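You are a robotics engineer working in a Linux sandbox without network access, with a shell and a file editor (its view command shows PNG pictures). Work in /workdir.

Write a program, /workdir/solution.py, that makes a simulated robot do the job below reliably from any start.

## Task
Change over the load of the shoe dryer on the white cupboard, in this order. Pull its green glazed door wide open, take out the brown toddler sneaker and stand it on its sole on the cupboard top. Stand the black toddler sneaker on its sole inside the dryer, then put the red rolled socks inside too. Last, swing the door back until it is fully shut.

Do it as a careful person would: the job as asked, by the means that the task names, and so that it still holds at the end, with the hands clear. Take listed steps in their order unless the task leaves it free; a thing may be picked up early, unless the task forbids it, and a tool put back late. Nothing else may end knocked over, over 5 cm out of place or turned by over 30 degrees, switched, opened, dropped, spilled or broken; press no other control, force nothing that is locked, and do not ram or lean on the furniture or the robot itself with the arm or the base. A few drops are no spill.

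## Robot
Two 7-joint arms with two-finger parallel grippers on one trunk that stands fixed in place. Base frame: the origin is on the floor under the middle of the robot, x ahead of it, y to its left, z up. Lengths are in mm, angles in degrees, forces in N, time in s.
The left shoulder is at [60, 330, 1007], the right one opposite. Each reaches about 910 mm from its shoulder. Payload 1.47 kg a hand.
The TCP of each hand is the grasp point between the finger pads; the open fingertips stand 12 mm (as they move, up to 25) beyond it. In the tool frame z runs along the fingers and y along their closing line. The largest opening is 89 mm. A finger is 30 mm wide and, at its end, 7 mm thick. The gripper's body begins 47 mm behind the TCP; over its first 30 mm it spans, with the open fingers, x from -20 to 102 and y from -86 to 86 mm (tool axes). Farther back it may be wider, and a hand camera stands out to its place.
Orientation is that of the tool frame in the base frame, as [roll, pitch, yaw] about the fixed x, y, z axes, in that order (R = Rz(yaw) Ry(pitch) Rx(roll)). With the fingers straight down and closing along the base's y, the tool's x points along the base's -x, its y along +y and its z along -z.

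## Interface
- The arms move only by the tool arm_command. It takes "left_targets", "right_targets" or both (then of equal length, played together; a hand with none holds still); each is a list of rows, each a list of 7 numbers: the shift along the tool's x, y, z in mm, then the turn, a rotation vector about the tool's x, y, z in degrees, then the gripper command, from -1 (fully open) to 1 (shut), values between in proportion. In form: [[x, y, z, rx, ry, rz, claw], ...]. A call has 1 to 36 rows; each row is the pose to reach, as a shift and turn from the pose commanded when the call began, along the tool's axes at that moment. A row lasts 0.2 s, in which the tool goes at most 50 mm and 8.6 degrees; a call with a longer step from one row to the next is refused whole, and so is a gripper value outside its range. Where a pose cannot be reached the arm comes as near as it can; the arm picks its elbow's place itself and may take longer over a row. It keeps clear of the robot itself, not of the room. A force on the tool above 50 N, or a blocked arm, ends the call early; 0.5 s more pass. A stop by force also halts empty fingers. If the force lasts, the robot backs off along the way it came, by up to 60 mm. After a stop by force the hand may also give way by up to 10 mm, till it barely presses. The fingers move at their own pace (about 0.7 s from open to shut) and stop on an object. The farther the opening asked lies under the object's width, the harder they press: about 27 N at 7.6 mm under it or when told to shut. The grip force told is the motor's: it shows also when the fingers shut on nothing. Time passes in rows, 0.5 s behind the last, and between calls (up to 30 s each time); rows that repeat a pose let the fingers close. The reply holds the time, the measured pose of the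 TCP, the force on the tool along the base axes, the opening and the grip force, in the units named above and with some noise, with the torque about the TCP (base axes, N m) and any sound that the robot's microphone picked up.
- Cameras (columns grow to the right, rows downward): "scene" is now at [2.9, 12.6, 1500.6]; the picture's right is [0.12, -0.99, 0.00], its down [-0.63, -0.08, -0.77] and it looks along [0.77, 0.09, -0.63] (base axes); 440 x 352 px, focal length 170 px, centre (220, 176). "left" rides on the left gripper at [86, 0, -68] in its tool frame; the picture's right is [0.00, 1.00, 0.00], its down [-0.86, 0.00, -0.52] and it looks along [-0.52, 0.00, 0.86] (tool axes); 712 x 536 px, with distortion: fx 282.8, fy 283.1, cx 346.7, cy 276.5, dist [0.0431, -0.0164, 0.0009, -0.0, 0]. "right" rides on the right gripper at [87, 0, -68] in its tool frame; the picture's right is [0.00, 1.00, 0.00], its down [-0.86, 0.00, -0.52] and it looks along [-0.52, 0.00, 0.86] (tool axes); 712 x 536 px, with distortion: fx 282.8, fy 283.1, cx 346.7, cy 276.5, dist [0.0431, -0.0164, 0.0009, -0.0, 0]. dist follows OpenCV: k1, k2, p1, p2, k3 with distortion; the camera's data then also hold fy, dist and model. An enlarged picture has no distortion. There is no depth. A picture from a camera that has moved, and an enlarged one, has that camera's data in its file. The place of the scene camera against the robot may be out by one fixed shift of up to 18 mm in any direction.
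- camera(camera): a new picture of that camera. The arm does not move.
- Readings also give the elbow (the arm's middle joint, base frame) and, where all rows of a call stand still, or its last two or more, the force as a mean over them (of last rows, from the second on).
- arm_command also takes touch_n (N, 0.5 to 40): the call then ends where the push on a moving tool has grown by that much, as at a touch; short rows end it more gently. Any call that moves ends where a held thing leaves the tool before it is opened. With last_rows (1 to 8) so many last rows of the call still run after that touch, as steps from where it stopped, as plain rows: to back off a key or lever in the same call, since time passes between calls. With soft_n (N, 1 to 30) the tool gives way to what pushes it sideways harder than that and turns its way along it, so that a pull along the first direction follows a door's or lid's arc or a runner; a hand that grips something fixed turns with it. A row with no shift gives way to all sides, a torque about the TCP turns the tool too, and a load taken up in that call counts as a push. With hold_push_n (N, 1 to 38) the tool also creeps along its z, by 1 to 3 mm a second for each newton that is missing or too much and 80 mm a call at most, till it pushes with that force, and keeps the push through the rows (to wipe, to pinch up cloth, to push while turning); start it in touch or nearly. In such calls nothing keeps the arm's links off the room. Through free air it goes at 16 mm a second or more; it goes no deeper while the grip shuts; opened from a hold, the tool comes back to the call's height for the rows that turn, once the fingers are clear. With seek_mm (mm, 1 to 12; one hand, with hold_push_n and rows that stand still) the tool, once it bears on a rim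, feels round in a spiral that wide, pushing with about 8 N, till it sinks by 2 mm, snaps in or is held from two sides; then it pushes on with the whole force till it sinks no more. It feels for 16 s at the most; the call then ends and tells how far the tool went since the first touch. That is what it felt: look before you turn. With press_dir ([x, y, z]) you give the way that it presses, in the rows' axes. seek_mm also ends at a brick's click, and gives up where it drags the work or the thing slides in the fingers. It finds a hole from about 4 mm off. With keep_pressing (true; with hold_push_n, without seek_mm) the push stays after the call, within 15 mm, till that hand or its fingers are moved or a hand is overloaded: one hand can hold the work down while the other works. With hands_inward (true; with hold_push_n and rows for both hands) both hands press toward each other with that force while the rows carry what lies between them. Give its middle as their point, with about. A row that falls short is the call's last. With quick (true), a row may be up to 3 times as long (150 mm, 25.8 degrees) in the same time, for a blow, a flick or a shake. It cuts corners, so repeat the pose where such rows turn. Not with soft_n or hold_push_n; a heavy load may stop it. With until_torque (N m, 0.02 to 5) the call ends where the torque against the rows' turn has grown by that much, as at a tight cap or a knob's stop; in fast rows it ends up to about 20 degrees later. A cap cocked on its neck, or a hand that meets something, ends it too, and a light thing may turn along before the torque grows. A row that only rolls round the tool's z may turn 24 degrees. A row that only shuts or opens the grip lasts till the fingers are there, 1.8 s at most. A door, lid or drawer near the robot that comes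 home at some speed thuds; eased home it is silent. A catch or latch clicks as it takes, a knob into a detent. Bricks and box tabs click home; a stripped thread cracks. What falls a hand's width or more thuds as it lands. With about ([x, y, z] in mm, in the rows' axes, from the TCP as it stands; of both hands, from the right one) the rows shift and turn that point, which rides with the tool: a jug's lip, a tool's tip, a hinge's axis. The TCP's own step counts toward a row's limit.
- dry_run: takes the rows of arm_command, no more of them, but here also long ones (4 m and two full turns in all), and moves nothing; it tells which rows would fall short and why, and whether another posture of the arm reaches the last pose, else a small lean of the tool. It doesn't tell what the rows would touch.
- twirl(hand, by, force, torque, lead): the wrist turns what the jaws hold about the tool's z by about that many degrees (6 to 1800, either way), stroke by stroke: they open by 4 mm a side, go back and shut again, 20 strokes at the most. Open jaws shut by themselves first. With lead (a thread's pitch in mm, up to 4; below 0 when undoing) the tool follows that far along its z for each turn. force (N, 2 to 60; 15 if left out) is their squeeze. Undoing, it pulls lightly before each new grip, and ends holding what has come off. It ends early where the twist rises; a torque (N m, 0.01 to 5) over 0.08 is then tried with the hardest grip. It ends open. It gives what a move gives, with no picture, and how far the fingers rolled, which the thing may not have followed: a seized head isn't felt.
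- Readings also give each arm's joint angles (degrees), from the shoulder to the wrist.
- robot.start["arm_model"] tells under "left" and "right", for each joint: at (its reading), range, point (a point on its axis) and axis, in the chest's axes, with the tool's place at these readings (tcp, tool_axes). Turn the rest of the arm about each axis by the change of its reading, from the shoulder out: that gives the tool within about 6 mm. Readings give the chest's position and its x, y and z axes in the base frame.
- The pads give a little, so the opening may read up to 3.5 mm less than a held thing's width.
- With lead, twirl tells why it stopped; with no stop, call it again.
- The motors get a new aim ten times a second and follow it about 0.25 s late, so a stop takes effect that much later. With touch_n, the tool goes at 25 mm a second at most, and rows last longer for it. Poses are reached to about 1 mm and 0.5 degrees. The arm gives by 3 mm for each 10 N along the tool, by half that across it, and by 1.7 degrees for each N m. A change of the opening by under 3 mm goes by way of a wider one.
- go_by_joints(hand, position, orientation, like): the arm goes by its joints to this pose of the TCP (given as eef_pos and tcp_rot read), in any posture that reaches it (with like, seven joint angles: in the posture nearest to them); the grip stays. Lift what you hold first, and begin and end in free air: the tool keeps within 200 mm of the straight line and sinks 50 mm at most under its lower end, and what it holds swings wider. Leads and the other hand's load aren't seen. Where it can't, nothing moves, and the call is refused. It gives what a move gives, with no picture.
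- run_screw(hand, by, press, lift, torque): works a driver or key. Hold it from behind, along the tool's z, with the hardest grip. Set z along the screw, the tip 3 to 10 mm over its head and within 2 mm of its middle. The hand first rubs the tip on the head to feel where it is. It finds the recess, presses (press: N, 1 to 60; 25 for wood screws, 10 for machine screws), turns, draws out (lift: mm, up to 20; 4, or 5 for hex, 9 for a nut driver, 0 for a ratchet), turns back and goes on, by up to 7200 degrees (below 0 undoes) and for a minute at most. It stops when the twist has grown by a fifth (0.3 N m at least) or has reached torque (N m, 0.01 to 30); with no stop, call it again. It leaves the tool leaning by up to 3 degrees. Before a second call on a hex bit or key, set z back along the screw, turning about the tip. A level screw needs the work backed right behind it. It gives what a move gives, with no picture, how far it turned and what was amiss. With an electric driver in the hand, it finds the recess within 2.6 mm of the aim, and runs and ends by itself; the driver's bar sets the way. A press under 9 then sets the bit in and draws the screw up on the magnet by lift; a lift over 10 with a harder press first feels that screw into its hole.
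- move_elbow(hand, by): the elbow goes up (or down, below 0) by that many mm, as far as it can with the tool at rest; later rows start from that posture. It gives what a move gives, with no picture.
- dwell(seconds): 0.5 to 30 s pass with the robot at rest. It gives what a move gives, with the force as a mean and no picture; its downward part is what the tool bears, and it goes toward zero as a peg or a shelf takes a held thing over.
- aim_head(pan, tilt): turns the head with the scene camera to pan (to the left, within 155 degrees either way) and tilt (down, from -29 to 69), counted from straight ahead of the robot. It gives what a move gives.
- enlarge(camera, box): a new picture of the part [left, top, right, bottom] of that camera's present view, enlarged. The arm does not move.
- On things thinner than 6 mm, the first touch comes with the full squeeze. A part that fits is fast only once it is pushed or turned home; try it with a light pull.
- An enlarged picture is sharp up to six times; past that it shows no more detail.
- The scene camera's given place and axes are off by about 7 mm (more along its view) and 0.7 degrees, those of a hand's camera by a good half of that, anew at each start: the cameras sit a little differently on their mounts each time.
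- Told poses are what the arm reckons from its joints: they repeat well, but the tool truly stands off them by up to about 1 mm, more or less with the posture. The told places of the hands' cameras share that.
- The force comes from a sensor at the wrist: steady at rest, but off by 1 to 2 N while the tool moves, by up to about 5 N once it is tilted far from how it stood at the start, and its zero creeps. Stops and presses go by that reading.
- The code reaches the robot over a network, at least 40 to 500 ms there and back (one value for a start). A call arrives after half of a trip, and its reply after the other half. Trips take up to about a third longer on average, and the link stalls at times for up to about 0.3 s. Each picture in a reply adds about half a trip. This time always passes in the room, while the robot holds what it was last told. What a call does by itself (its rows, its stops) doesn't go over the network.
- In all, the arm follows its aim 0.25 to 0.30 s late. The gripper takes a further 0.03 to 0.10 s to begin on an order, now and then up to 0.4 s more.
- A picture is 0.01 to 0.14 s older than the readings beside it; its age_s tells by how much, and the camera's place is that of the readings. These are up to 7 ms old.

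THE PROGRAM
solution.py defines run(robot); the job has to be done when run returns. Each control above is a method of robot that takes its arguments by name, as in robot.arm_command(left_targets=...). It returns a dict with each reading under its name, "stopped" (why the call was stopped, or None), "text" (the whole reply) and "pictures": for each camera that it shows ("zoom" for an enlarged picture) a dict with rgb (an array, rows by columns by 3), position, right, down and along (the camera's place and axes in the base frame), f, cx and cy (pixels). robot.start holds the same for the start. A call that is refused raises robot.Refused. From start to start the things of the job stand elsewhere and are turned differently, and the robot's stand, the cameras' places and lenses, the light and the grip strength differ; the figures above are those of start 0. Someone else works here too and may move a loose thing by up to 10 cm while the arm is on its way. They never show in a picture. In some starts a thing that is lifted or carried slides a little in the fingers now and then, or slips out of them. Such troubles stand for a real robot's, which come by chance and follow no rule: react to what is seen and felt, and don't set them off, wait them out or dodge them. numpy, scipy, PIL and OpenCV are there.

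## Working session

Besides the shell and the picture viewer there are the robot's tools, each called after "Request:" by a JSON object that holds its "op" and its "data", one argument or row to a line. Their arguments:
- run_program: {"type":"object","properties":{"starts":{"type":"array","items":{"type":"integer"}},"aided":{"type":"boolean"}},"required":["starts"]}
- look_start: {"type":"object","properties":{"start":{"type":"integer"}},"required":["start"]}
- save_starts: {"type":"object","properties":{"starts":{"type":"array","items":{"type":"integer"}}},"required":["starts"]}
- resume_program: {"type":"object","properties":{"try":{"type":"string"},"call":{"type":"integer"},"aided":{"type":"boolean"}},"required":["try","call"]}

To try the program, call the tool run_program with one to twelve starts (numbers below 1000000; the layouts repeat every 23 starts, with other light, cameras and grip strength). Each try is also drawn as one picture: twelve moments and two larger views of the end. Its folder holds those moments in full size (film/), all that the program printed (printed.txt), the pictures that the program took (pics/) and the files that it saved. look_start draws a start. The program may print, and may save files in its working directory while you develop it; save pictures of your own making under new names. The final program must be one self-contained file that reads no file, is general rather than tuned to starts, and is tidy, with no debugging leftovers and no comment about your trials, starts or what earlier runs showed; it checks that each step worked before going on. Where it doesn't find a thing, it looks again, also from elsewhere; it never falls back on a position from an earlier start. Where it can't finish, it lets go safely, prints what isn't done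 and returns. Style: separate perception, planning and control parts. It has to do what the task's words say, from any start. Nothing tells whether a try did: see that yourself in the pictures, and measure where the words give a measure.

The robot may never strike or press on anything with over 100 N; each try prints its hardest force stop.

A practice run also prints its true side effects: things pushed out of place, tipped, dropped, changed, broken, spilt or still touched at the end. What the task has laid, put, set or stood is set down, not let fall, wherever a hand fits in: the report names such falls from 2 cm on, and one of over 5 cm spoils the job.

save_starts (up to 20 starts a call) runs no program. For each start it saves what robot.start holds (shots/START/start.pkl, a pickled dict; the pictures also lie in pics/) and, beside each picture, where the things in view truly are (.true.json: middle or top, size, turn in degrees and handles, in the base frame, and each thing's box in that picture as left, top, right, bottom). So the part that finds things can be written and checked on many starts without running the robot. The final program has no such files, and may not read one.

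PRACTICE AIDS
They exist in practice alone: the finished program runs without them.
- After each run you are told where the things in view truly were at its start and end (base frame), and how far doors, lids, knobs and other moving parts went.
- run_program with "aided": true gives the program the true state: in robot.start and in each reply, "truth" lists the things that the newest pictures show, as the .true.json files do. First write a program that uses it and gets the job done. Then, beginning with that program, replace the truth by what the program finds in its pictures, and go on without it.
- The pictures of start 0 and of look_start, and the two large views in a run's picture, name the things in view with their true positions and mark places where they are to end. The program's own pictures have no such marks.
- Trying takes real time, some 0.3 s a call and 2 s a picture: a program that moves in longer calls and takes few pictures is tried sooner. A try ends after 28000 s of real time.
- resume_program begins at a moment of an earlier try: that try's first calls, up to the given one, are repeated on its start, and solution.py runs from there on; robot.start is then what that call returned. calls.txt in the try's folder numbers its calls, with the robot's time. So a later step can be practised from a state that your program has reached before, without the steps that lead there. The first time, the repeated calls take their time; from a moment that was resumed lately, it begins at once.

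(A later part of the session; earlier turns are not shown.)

View /workdir/dev/sheet.png

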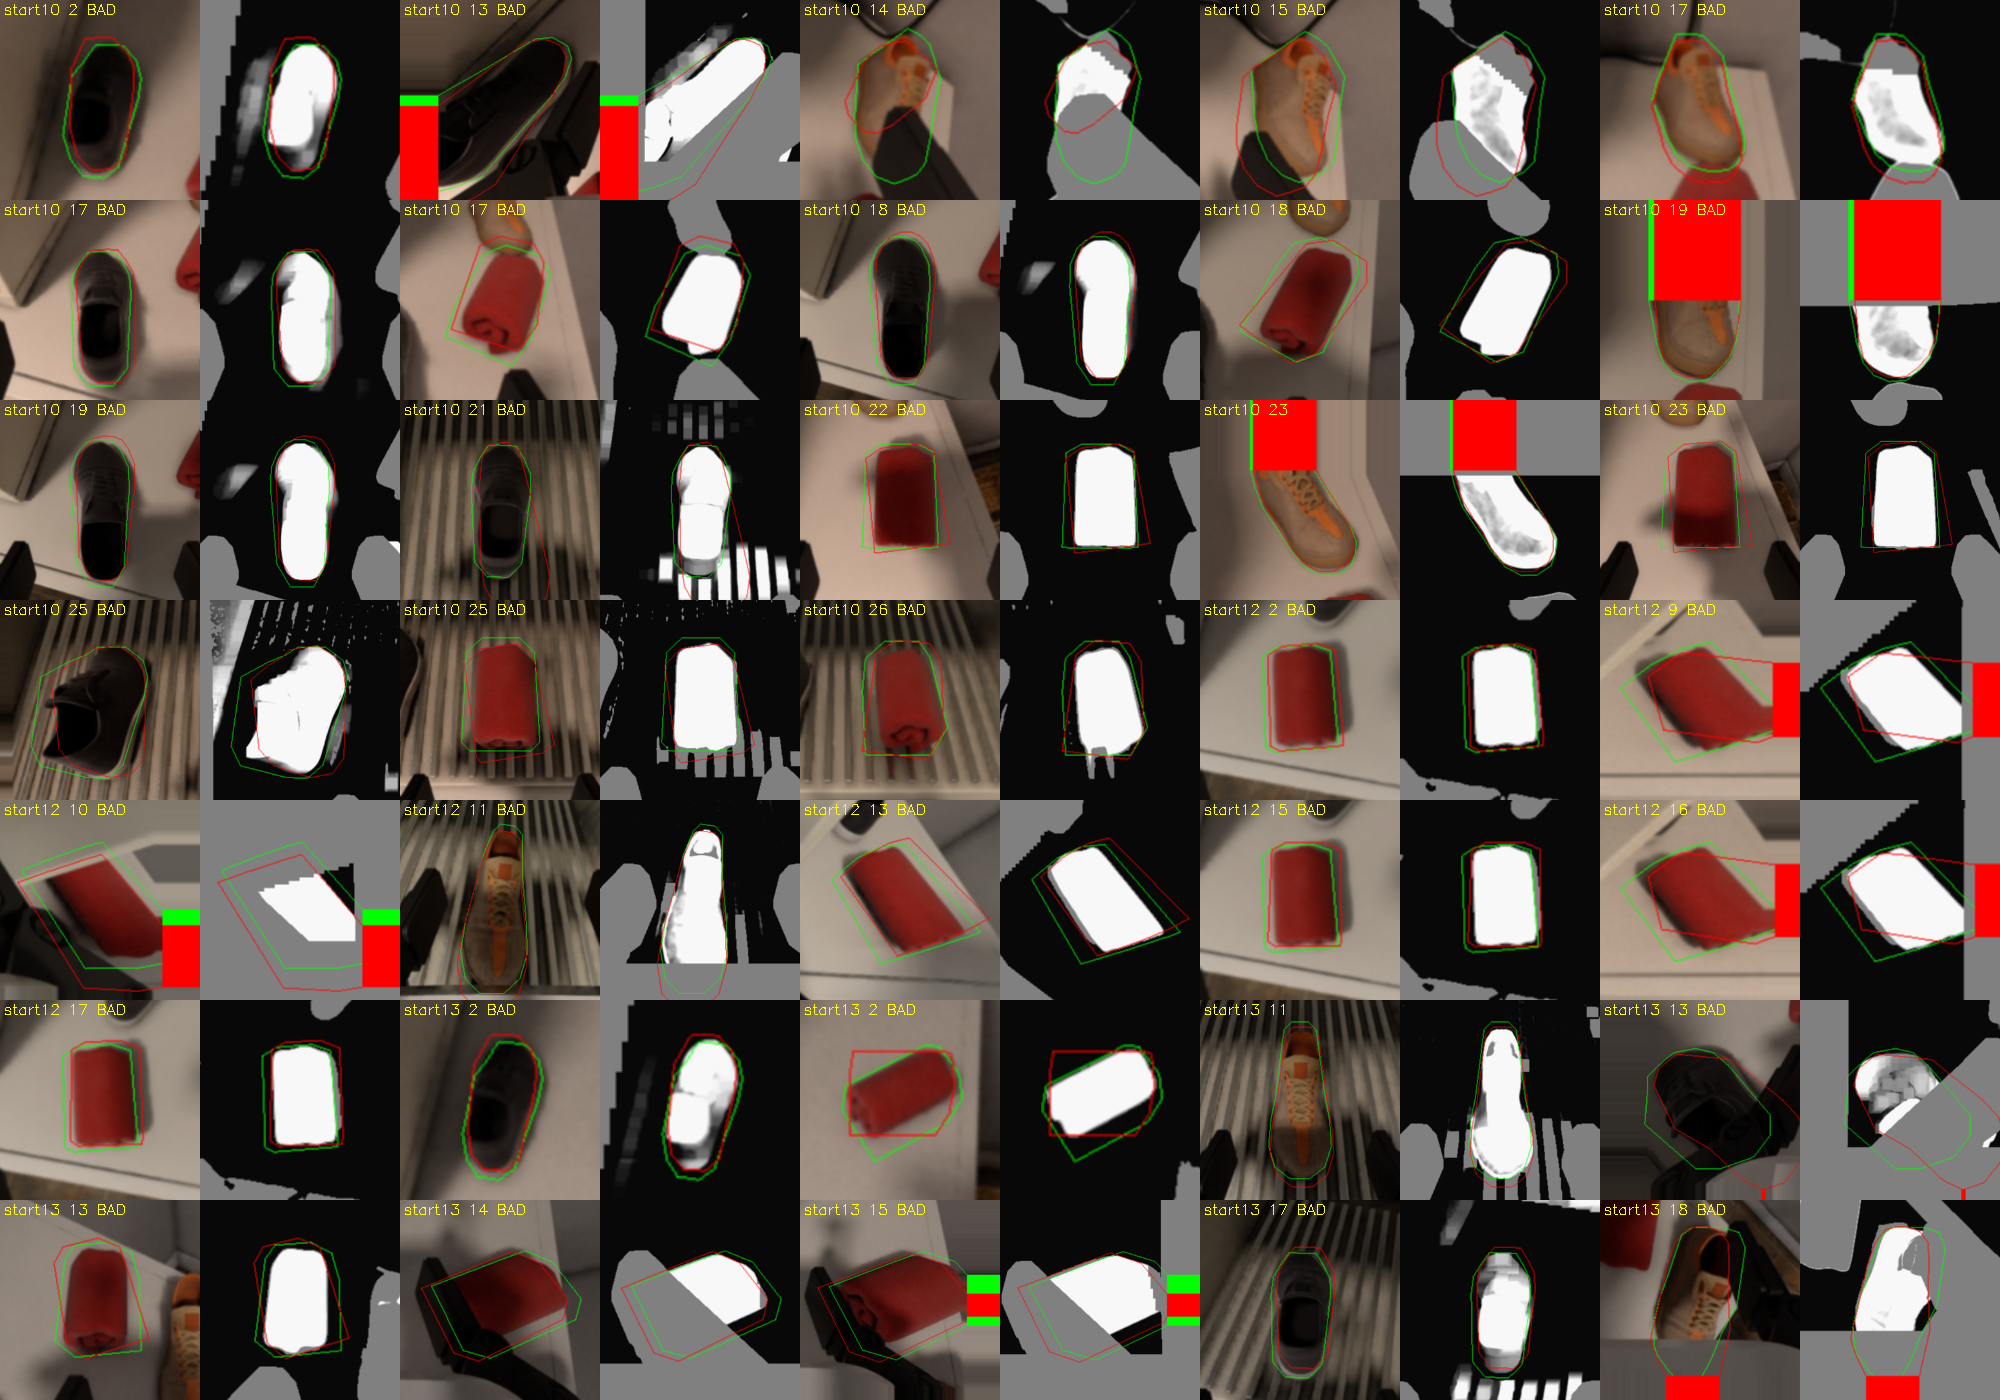

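```bash
cd /workdir; ls; ls dev dev/src; wc -l dev/src/*.py; cat dev/src/10_geometry.py dev/src/20_robot.py
```

```text
dev
pics
runs
shots
solution.py
start0
dev:
ak.py
base.py
cam.py
ch.py
data.py
e3.py
e4.py
e5.py
e6.py
e7.py
hull.py
hull0.npz
hull1.npz
kin.py
kin0.py
lay.py
lay0.png
lay1.png
lib.py
m0.png
m1.png
mk.sh
mk2.sh
mock0.py
mont.py
o1.txt
o2.txt
ov.py
p1.py
p2.py
p3.py
p4.py
p5.py
pl.py
rect.py
sheet.png
sheet.py
sheet0.png
src
sub.py
summ.py
t1.py
t10.py
t2.py
t3.py
t4.py
t5.py
t6.py
t7.py
t8.py
t9.py
truth.py
xp.py

dev/src:
10_geometry.py
20_robot.py
30_room.py
40_pictures.py
42_survey.py
44_things.py
50_motion_planning.py
52_door_planning.py
54_carry_planning.py
56_strategy.py
58_view_planning.py
60_control.py
  169 dev/src/10_geometry.py
  183 dev/src/20_robot.py
  135 dev/src/30_room.py
   77 dev/src/40_pictures.py
  232 dev/src/42_survey.py
  119 dev/src/44_things.py
  162 dev/src/50_motion_planning.py
   60 dev/src/52_door_planning.py
  261 dev/src/54_carry_planning.py
  122 dev/src/56_strategy.py
   44 dev/src/58_view_planning.py
   98 dev/src/60_control.py
 1662 total
"""Change over the load of a shoe dryer with two arms.

Parts: geometry, models of robot and room, perception, planning, control, and the job.
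Lengths are in mm, angles in degrees, forces in N; poses are 4 x 4 matrices in the base frame.
"""
from collections import Counter
from dataclasses import dataclass, field, replace
from itertools import islice, product

import cv2
import numpy as np
from scipy.ndimage import map_coordinates
from scipy.optimize import least_squares, minimize
from scipy.spatial.transform import Rotation


class Failure(Exception):
    """A step could not be done."""


# ======================================================================================
# Geometry
# ======================================================================================

def turn(axis, degrees):
    """Rotation about 'x', 'y' or 'z'; an array of angles gives an array of poses."""
    angle = np.radians(np.asarray(degrees, float))
    i, j = {'x': (1, 2), 'y': (2, 0), 'z': (0, 1)}[axis]
    pose = np.tile(np.eye(4), angle.shape + (1, 1))
    pose[..., i, i] = pose[..., j, j] = np.cos(angle)
    pose[..., j, i] = np.sin(angle)
    pose[..., i, j] = -pose[..., j, i]
    return pose


def shift(x=0.0, y=0.0, z=0.0):
    vector = np.stack(np.broadcast_arrays(x, y, z), -1)
    pose = np.tile(np.eye(4), vector.shape[:-1] + (1, 1))
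    pose[..., :3, 3] = vector
    return pose


def planar(x, y, z, yaw):
    return shift(x, y, z) @ turn('z', yaw)


def pointing(heading, pitch):
    """Tool attitude with the fingers along heading, pitched down, and the camera on top."""
    return turn('z', heading) @ turn('y', 90.0 + np.asarray(pitch)) @ turn('z', 180.0)


def invert(pose):
    out = np.array(pose)
    out[..., :3, :3] = np.swapaxes(pose[..., :3, :3], -1, -2)
    out[..., :3, 3] = -np.einsum('...ij,...j->...i', out[..., :3, :3], pose[..., :3, 3])
    return out


def transform(pose, points):
    """Points (..., n, 3) given in the frame of pose (..., 4, 4), in the outer frame."""
    points = np.asarray(points, float)
    if points.ndim == 1:
        return pose[..., :3, :3] @ points + pose[..., :3, 3]
    return points @ np.swapaxes(pose[..., :3, :3], -1, -2) + pose[..., None, :3, 3]


def moved(pose, vector):
    """The pose shifted along the base axes."""
    return shift(*vector) @ pose


def yaw_of(pose):
    return np.degrees(np.arctan2(pose[..., 1, 0], pose[..., 0, 0]))


def wrap(degrees):
    return (degrees + 180.0) % 360.0 - 180.0


def rotation_vector(matrix):
    return Rotation.from_matrix(matrix[..., :3, :3]).as_rotvec(degrees=True)


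def small_motion(vector):
    """Pose from a shift and a rotation vector."""
    pose = shift(*vector[:3])
    pose[:3, :3] = Rotation.from_rotvec(vector[3:], degrees=True).as_matrix()
    return pose


def separation(a, b):
    """Distance and angle between two poses."""
    between = invert(a) @ b
    return (np.linalg.norm(between[..., :3, 3], axis=-1),
            np.linalg.norm(rotation_vector(between), axis=-1))


def blend(a, b, share):
    between = invert(a) @ b
    return a @ small_motion(share * np.r_[between[:3, 3], rotation_vector(between)])


def subdivide(waypoints, step=20.0, angle=6.0):
    """Poses along the straight lines between the waypoints."""
    poses = [waypoints[0]]
    for a, b in zip(waypoints, waypoints[1:]):
        far, turned = separation(a, b)
        count = int(np.ceil(max(far / step, turned / angle)))
        poses += [blend(a, b, (i + 1) / count) for i in range(count)]
    return np.array(poses)


@dataclass
class Balls:
    """Spheres that stand in for a body: centres (..., n, 3) and radii (n)."""
    centres: np.ndarray
    radii: np.ndarray

    def at(self, pose):
        return Balls(transform(pose, self.centres), self.radii)

    def gap(self, solids, most=90.0):
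        """Least distance to any of the solids, up to most."""
        centres = self.centres.reshape(-1, *self.centres.shape[-2:])
        middle = centres.mean(1)
        reach = (np.linalg.norm(centres - middle[:, None], axis=-1) + self.radii).max(1)
        gaps = np.full(len(centres), most)
        for solid in solids:
            near = solid.distance(middle) - reach < gaps
            gaps[near] = np.minimum(gaps[near], (solid.distance(centres[near]) - self.radii).min(1))
        return gaps.reshape(self.centres.shape[:-2])

    def gap_to_balls(self, other):
        apart = self.centres[..., :, None, :] - other.centres[..., None, :, :]
        reach = self.radii[:, None] + other.radii
        return (np.sqrt((apart ** 2).sum(-1)) - reach).min((-1, -2))


@dataclass
class Box:
    """The block from low to high in the frame of pose."""
    pose: np.ndarray
    low: tuple
    high: tuple

    def distance(self, points):
        local = (points - self.pose[:3, 3]) @ self.pose[:3, :3]
        x, y, z = np.moveaxis(np.maximum(self.low - local, local - self.high), -1, 0)
        outside = np.sqrt(np.maximum(x, 0) ** 2 + np.maximum(y, 0) ** 2 + np.maximum(z, 0) ** 2)
        return outside + np.minimum(np.maximum(np.maximum(x, y), z), 0)

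    def entry(self, origin, rays):
        """At what multiple of each ray from the origin the block begins; endless if it is missed."""
        start = transform(invert(self.pose), origin)
        local = rays @ self.pose[:3, :3] + 1e-12
        a, b = (self.low - start) / local, (self.high - start) / local
        enter, leave = np.minimum(a, b).max(-1), np.maximum(a, b).min(-1)
        return np.where((enter < leave) & (enter > 0), enter, np.inf)


@dataclass
class Hull:
    """The convex body inside the planes (normal, offset) in the frame of pose."""
    pose: np.ndarray
    planes: np.ndarray

    def distance(self, points):
        local = (points - self.pose[:3, 3]) @ self.pose[:3, :3]
        return (local @ self.planes[:, :3].T + self.planes[:, 3]).max(-1)


# ======================================================================================
# Model of the robot
# ======================================================================================

HANDS = ('right', 'left')
OPEN = 88.9
FINGER_WIDTH = 30.0
SHOULDER = np.array([60.0, -330.0, 1007.0])
LINKS = np.array([[0, 0, 0], [0, 0, 0], [0, 0, 293], [52.5, 0, 0], [-77.5, 0, 342.5],
                  [0, 0, 0], [-76, 0, 97], [0, 0, 149.8]], float)
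JOINT_LOW = np.array([-175, -116, -175, -3, -175, -95, -175], float)
JOINT_HIGH = np.array([175, 118, 175, 181, 175, 178, 175], float)
EASY_POSTURE = np.array([15, -20, -10, 110, 0, 55, 0], float)
PARKED = np.array([-25, -45, 0, 115, 0, 75, 0], float)
CAMERA_MOUNT = shift(86.4, 0, -68.1) @ turn('y', -31.1) @ turn('z', 90)
STAND = [Box(np.eye(4), (-170, -470, 690), (190, 470, 742)),
         Box(np.eye(4), (-140, -40, 740), (-55, 40, 1420)),
         Box(np.eye(4), (-140, -90, 1420), (60, 90, 1620))]
# Capsules of the right arm: link, one end, the other end, radius.
CAPSULES = [(0, (0, 0, -230), (0, 0, 0), 50), (0, (0, 0, 0), (0, 85, 0), 52),
            (1, (0, 90, 0), (0, 85, 125), 47), (1, (0, 45, 130), (0, 0, 140), 50),
            (1, (0, 0, 180), (0, 0, 240), 50), (2, (25, 0, -30), (52, 0, 0), 52),
            (2, (52, -30, 0), (52, -60, 0), 50), (3, (-20, -68, 25), (-70, -55, 95), 44),
            (3, (-77, 0, 100), (-77, 0, 210), 47), (4, (0, -45, -105), (0, -52, -35), 37),
            (4, (0, 20, 0), (0, -42, 0), 45), (5, (-38, 0, 0), (-76, 0, -5), 48),
            (5, (-76, 0, 35), (-76, 0, 85), 43)]


def finger_linkage(opening):
    """Cosine and sine of the linkage's swing, and how far the tips stand beyond the TCP."""
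    swing = 0.85 * (1 - opening / OPEN)
    cos, sin = np.cos(swing), np.sin(swing)
    return cos, sin, 35.5 * sin + 42 * cos - 30


def finger_balls(opening):
    """The two fingers with their linkage, in the tool frame."""
    (cos, sin, tip), pad = finger_linkage(opening), opening / 2
    half = [(x, pad + 3.5, tip - 4, 4) for x in (-11, 0, 11)]
    half += [(x, pad + 6, tip - back, 6) for x in (-9, 9) for back in (16, 28)]
    half += [(x, pad + 14, tip - 43, 9) for x in (-7, 7)]
    half += [(0, pad + 25, tip - 60, 11), (0, 35 + 41 * cos - 23 * sin, 41 * sin + 23 * cos - 91, 11)]
    rows = np.array([(x, side * y, z, r) for x, y, z, r in half for side in (1, -1)])
    return Balls(rows[:, :3], rows[:, 3])


def palm_balls():
    """The gripper's body with its camera, in the tool frame."""
    rows = [(x, y, -59, 12) for x in (-10, 10) for y in (-40, -20, 0, 20, 40)]
    rows += [(0, y, -82, 27) for y in (-26, 0, 26)]
    rows += [(0, y, -110, 35) for y in (-16, 16)] + [(0, y, -140, 39) for y in (-8, 8)]
    rows += [(-46, y, z, 14) for y in (-10, 10) for z in (-89, -108)]
    rows += [(96, 0, -80, 23), (62, 0, -107, 11), (0, 0, -170, 42), (0, 46, -167, 10),
             (0, -46, -167, 10)]
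    rows = np.array(rows, float)
    return Balls(rows[:, :3], rows[:, 3])


PALM = palm_balls()


def hand_balls(opening):
    fingers = finger_balls(opening)
    return Balls(np.r_[fingers.centres, PALM.centres], np.r_[fingers.radii, PALM.radii])


class Arm:
    """Kinematics and bulk of one arm; the left one is the mirror image of the right."""

    def __init__(self, hand):
        self.side = 1.0 if hand == 'right' else -1.0
        self.mirror = np.array([1.0, self.side, 1.0])
        self.shoulder = SHOULDER * self.mirror
        links, centres, radii = [], [], []
        for link, a, b, radius in CAPSULES:
            count = int(np.ceil(np.linalg.norm(np.subtract(a, b)) / 45)) + 1
            links += [link] * count
            radii += [radius] * count
            centres += list(np.linspace(a, b, count) * self.mirror)
        self.ball_links = np.array(links)
        self.ball_centres, self.ball_radii = np.array(centres), np.array(radii, float)

    def frames(self, joints):
        """Poses (..., 8, 4, 4) of the seven links and the tool."""
        joints = np.asarray(joints, float)
        pose, out = shift(*self.shoulder), []
        for j in range(7):
            step = turn('y', joints[..., j]) if j % 2 else turn('z', self.side * joints[..., j])
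            step[..., :3, 3] = LINKS[j]
            pose = pose @ step
            out.append(pose)
        out.append(pose @ planar(*LINKS[7], 180.0))
        return np.stack(out, -3)

    def tool(self, joints):
        return self.frames(joints)[..., 7, :, :]

    def balls(self, frames, links=range(7)):
        chosen = np.isin(self.ball_links, links)
        of = frames[..., self.ball_links[chosen], :3, :]
        centres = np.einsum('...nij,nj->...ni', of[..., :3], self.ball_centres[chosen])
        return Balls(centres + of[..., 3], self.ball_radii[chosen])

    def overreach(self, poses):
        """How much too far the wrist's centre is at best; below 0 within reach."""
        to_shoulder = transform(invert(poses), self.shoulder)
        across = np.hypot(to_shoulder[..., 0], to_shoulder[..., 1]) + LINKS[6, 0]
        along = to_shoulder[..., 2] + LINKS[6, 2] + LINKS[7, 2]
        span = np.linalg.norm(LINKS[2] + LINKS[3]) + np.linalg.norm(LINKS[4])
        return np.hypot(across, along) - span

    def postures(self, pose):
        """All joint angles that reach the pose, over a grid of the last joint; easy ones first."""
        def matrix(axis, angle):
            return turn(axis, angle)[..., :3, :3]

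        def slope(x, z):
            return np.degrees(np.arctan2(x, z))

        attitude = pose[:3, :3] * np.outer(self.mirror, self.mirror)
        q7 = np.arange(-162.0, 163.0, 4.0)
        r6 = attitude @ matrix('z', 180.0 - q7)
        wrist = pose[:3, 3] * self.mirror - LINKS[7, 2] * attitude[:, 2] - r6 @ LINKS[6] - SHOULDER
        upper, fore = LINKS[2] + LINKS[3], LINKS[4]
        cos = ((wrist ** 2).sum(1) - upper @ upper - fore @ fore) / (
            2 * np.linalg.norm(upper) * np.linalg.norm(fore))
        q4 = slope(*upper[::2]) - slope(*fore[::2]) + np.degrees(np.arccos(np.clip(cos, -1, 1)))
        in4 = matrix('y', -q4) @ upper + fore
        in6 = np.einsum('nji,nj->ni', r6, wrist)
        sin5 = -in6[:, 1] / in4[:, 0]
        solvable = (np.abs(cos) < 1) & (np.abs(sin5) < 1)
        principal = np.degrees(np.arcsin(np.clip(sin5, -1, 1)))
        found = []
        for q5, sign in product((principal, 180 - principal), (1, -1)):
            q6 = slope(in4[:, 0] * np.cos(np.radians(q5)), in4[:, 2]) - slope(in6[:, 0], in6[:, 2])
            r3 = r6 @ matrix('y', -q6) @ matrix('z', -q5) @ matrix('y', -q4)
            q1 = slope(sign * r3[:, 1, 2], sign * r3[:, 0, 2])
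            q2 = sign * np.degrees(np.arccos(np.clip(r3[:, 2, 2], -1, 1)))
            q3 = slope(sign * r3[:, 2, 1], -sign * r3[:, 2, 0])
            found.append(wrap(np.c_[q1, q2, q3, q4, q5, q6, q7])[solvable])
        joints = np.vstack(found)
        joints = joints[self.leeway(joints) > 0]
        return joints[np.argsort(self.strain(joints))]

    @staticmethod
    def leeway(joints):
        """Degrees left to the joints' ends and to a stretched or folded elbow, less a reserve."""
        ends = np.minimum(joints - JOINT_LOW, JOINT_HIGH - joints).min(-1) - 8
        return np.minimum(ends, np.minimum(joints[..., 3] - 36, 168 - joints[..., 3]))

    @staticmethod
    def strain(joints):
        weights = np.array([0.8, 0.5, 0.8, 0.3, 1.0, 0.6, 0.6])
        return np.linalg.norm((joints - EASY_POSTURE) * weights, axis=-1)

    def follow(self, joints, poses):
        """Joint paths (n, k, 7) from n postures along k poses, by least joint motion as the
        robot does it, and for each whether it keeps to the poses without a jump."""
        joints, path = np.array(joints, float), []
        kept = np.ones(len(joints), bool)
        for pose in poses:
            before = joints
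            for _ in range(3):
                frames = self.frames(joints)
                tool = frames[:, 7]
                axes = frames[:, :7, :3, 2] * self.side
                axes[:, 1::2] = frames[:, 1:7:2, :3, 1]
                levers = (tool[:, None, :3, 3] - frames[:, :7, :3, 3]) / 1000
                jacobian = np.concatenate([np.cross(axes, levers), axes], -1)
                twist = np.cross(tool[:, :3, :3], pose[:3, :3], axis=-2).sum(-1) / 2
                error = np.c_[(pose[:3, 3] - tool[:, :3, 3]) / 1000, twist]
                square = np.swapaxes(jacobian, 1, 2) @ jacobian + 1e-5 * np.eye(6)
                step = jacobian @ np.linalg.solve(square, error[..., None])
                joints = joints + np.degrees(step[..., 0])
            kept &= np.linalg.norm(error, axis=1) < 1e-3
            kept &= (np.abs(joints - before).max(1) < 24) & (self.leeway(joints) > 0)
            path.append(joints)
        return np.stack(path, 1), kept


ARMS = {hand: Arm(hand) for hand in HANDS}
```

```bash
cd /workdir; cat dev/src/30_room.py dev/src/40_pictures.py
```

```text
# ======================================================================================
# Model of the room
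# ======================================================================================
# The dryer's frame lies on the floor under the hinge, x into the dryer and y to its left.
# The cupboard's frame lies on the floor under its top's front right corner, with like axes.

TOP = 800.0
RACK = 836.0
CEILING = 1084.0
DRYER_WIDTH, DRYER_DEPTH, DRYER_TOP = 400.0, 388.0, 1155.0
WALL = 16.0
DOOR_THICKNESS, DOOR_BOTTOM, DOOR_TOP = 18.0, 812.0, 1097.0
WINDOW = (-341.0, -35.0), (859.0, 1056.0)
HANDLE = np.array([-40.0, -370.0, 955.0])
CUPBOARD_DEPTH, CUPBOARD_WIDTH, CUPBOARD_DOORS = 455.0, 1300.0, 22.0


class Shape:
    """A thing as cross-sections along its length x, standing on z = 0.

    A section is (x, right, left, shoulder, crown, top): it is as wide as right to left up to
    the height of its shoulder, and narrows from there to crown times that at its top.
    """

    def __init__(self, sections, sole=0.0):
        self.sections = np.array(sections, float)
        self.length = np.ptp(self.sections[:, 0])
        self.width = np.ptp(self.sections[:, 1:3])
        self.height = self.sections[:, 5].max()
        self.points, self.coloured = self.rings(0.0).reshape(-1, 3), self.rings(sole)
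        self.balls = Balls(self.points, np.zeros(len(self.points)))
        normals = np.array([(x, y, z) for x, y, z in product((-2, -1, 0, 1, 2), repeat=3)
                            if np.gcd.reduce((x, y, z)) == 1 and (z >= 0 or x == y == 0)
                            and abs(x) + abs(y) + abs(z) < 4], float)
        normals /= np.linalg.norm(normals, axis=1, keepdims=True)
        self.planes = np.c_[normals, -(self.points @ normals.T).max(0)]

    def rings(self, bottom):
        x, right, left, shoulder, crown, top = self.sections.T
        middle, half, foot = (left + right) / 2, (left - right) / 2 * crown, 0 * x + bottom
        outline = [(right, foot), (right, shoulder), (middle - half, top),
                   (middle + half, top), (left, shoulder), (left, foot)]
        return np.stack([np.c_[x, y, z] for y, z in outline], 1)

    def solid(self, pose):
        return Hull(pose, self.planes)


BROWN, BLACK, SOCKS = 'brown sneaker', 'black sneaker', 'red socks'
SHAPES = {
    BROWN: Shape([(-67, -10, 10, 20, .8, 62), (-55, -21, 21, 20, .7, 64),
                            (-10, -26, 26, 15, .5, 66), (15, -29, 29, 15, .4, 54),
                            (40, -29, 29, 15, .5, 40), (58, -22, 22, 15, .6, 32),
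                            (67, -9, 9, 15, .6, 24)]),
    BLACK: Shape([(-71, -10, 10, 20, .8, 58), (-58, -22, 22, 20, .7, 61),
                            (-8, -28, 28, 15, .5, 70), (17, -31, 31, 15, .4, 57),
                            (42, -31, 31, 15, .5, 40), (61, -24, 24, 15, .6, 31),
                            (71, -10, 10, 15, .6, 22)], sole=13.0),
    SOCKS: Shape([(-43, -32, 32, 42, .5, 59), (43, -32, 32, 42, .5, 59)]),
}


@dataclass
class Room:
    """What is known of the furniture, and the poses of the loose things by name."""
    dryer: np.ndarray
    cupboard: np.ndarray
    door_angle: float = 0.0
    things: dict = field(default_factory=dict)

    def door(self, angle=None):
        return self.dryer @ turn('z', -np.asarray(self.door_angle if angle is None else angle))

    def door_solids(self, angle=None):
        """The door's leaf and its handle."""
        pose = self.door(angle)
        return [Box(pose, (0, -DRYER_WIDTH, DOOR_BOTTOM), (DOOR_THICKNESS, 0, DOOR_TOP)),
                Box(pose, HANDLE - (7, 7, 75), HANDLE + (40, 7, 75))]

    def surfaces(self):
        """What things stand on: the cupboard, and the dryer's base with the rack."""
        return [Box(self.cupboard, (-CUPBOARD_DOORS, 0, 0), (CUPBOARD_DEPTH, CUPBOARD_WIDTH, TOP)),
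                Box(self.dryer, (DOOR_THICKNESS, -DRYER_WIDTH, TOP), (DRYER_DEPTH, 0, RACK))]

    def casing(self):
        """The dryer's sides, roof, front panel and back."""
        front, right = DOOR_THICKNESS, -DRYER_WIDTH
        return [Box(self.dryer, (front, right, TOP), (DRYER_DEPTH, right + WALL, DRYER_TOP)),
                Box(self.dryer, (front, -WALL, TOP), (DRYER_DEPTH, 0, DRYER_TOP)),
                Box(self.dryer, (front, right, CEILING), (DRYER_DEPTH, 0, DRYER_TOP)),
                Box(self.dryer, (0, right, DOOR_TOP), (front, 0, DRYER_TOP)),
                Box(self.dryer, (330, right, TOP), (DRYER_DEPTH, 0, DRYER_TOP))]

    def walls(self):
        """The dryer's casing, controls and cord, the things on its left, and the room's walls."""
        right = -DRYER_WIDTH
        return self.casing() + [
            Box(self.dryer, (-10, right, DOOR_TOP), (0, 0, DRYER_TOP)),
            Box(self.dryer, (335, right - 90, TOP), (DRYER_DEPTH + 60, right, TOP + 40)),
            Box(self.dryer, (10, 40, TOP), (440, 700, 1040)),
            Box(self.cupboard, (CUPBOARD_DEPTH - 50, -600, 0), (900, 2000, 2500)),
            Box(self.cupboard, (-1500, -900, 0), (900, -520, 2500))]

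    def blinds(self):
        """What hides things from a camera."""
        return self.casing() + self.door_solids()

    def thing_solids(self):
        return [SHAPES[name].solid(pose) for name, pose in self.things.items()]

    def obstacles(self):
        return self.walls() + self.door_solids() + self.thing_solids()

    def solids(self):
        return self.surfaces() + self.obstacles()

    def with_thing(self, name, pose):
        return replace(self, things={**self.things, name: pose})

    def without(self, name):
        return replace(self, things={key: pose for key, pose in self.things.items() if key != name})

    def level_at(self, point):
        """The height of the rack or of the free cupboard top under the point, or None."""
        depth, side, _ = transform(invert(self.dryer), point)
        x, y, _ = transform(invert(self.cupboard), point)
        if -DRYER_WIDTH < side < 0 and depth > DOOR_THICKNESS:
            return RACK if depth < DRYER_DEPTH else None
        return TOP if side < 0 and -CUPBOARD_DOORS < x < CUPBOARD_DEPTH and y > 0 else None

    def in_dryer(self, pose):
        x, y, _ = transform(invert(self.dryer), pose[:3, 3])
        return bool(0 < x < DRYER_DEPTH and -DRYER_WIDTH < y < 0)


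# ======================================================================================
# Perception: pictures
# ======================================================================================

class Picture:
    """An undistorted picture in channels that hardly depend on the light and the colour cast.

    light is the log of the brightness; red (against green) and yellow (against blue) are log
    ratios that vanish on white; green is the plain excess of green. eye is the camera's pose,
    and clear marks the pixels that show the room rather than the own hand.
    """

    def __init__(self, camera, data, opening=OPEN):
        self.camera, self.opening = camera, opening
        self.told = shift(*data['position'])
        self.told[:3, :3] = np.c_[data['right'], data['down'], data['along']]
        self.eye = self.told
        self.tool = self.told @ invert(CAMERA_MOUNT) if camera in HANDS else None
        self.focal = np.array([data['f'], data.get('fy', data['f'])], float)
        self.centre = np.array([data['cx'], data['cy']], float) - 0.5
        self.size = np.array(data['rgb'].shape[1::-1])
        rgb, self.inside = self._undistorted(data)
        logs = np.log(rgb + 6)
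        self.light = logs.mean(2)
        bright = self.light > np.percentile(self.light, 60)
        red, yellow = logs[..., 0] - logs[..., 1], logs[..., 1] - logs[..., 2]
        cast = np.median(red[bright])
        self.red, self.yellow = red - cast, yellow - np.median(yellow[bright])
        self.green = np.exp(logs[..., 1] - np.median(self.light[bright])) * (1 - np.exp(self.red))
        self.clear = self.inside if self.tool is None else self.inside & ~self._own_hand()

    def _undistorted(self, data):
        matrix = np.r_[np.c_[np.diag(self.focal), self.centre], [[0, 0, 1]]]
        maps = cv2.initUndistortRectifyMap(matrix, np.array(data.get('dist', np.zeros(5)), float),
                                           None, matrix, tuple(self.size.tolist()), cv2.CV_32FC1)
        rgb = cv2.remap(np.float32(data['rgb']), *maps, cv2.INTER_LINEAR, None, cv2.BORDER_REPLICATE)
        source = np.stack(maps, -1)
        return cv2.GaussianBlur(rgb, (0, 0), 1.0), ((source > 1) & (source < self.size - 2)).all(-1)

    def _own_hand(self):
        """The pixels that the fingers and the gripper's body may cover."""
        mask = np.zeros(self.size[::-1], np.uint8)
        mask[int(0.9 * self.size[1]):] = 1
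        fingers = finger_balls(self.opening)
        spokes = np.r_[np.eye(3), -np.eye(3)]
        points = fingers.centres[:, None] + (fingers.radii[:, None, None] + 4) * spokes
        for side, part in product((0, 1), (slice(0, 7), slice(5, 10), slice(7, None))):
            pixels = self.pixels(transform(self.tool, points[side::2][part].reshape(-1, 3)))
            cv2.fillConvexPoly(mask, cv2.convexHull(np.int32(pixels)), 1)
        return cv2.dilate(mask, np.ones((13, 13), np.uint8)) > 0

    def project(self, local):
        """Pixels of points in the camera's frame."""
        return local[..., :2] / np.maximum(local[..., 2:], 10.0) * self.focal + self.centre

    def pixels(self, points):
        return self.project(transform(invert(self.eye), points))

    def rays(self, pixels):
        """Lines of sight in the base frame, each one mm deep."""
        flat = (pixels - self.centre) / self.focal
        return flat @ self.eye[:3, :2].T + self.eye[:3, 2]

    @staticmethod
    def sample(channel, pixels, outside=0.0):
        return map_coordinates(channel, [pixels[..., 1], pixels[..., 0]], np.float32, 1, cval=outside)

    def shows(self, points, blinds):
        """Which points lie in the picture, behind neither the own hand nor one of the blinds."""
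        origin = self.eye[:3, 3]
        shown = self.sample(self.clear, self.pixels(points)) > 0.99
        shown &= (points - origin) @ self.eye[:3, 2] > 20
        for blind in blinds:
            shown &= blind.entry(origin, points - origin) > 0.985
        return shown
```

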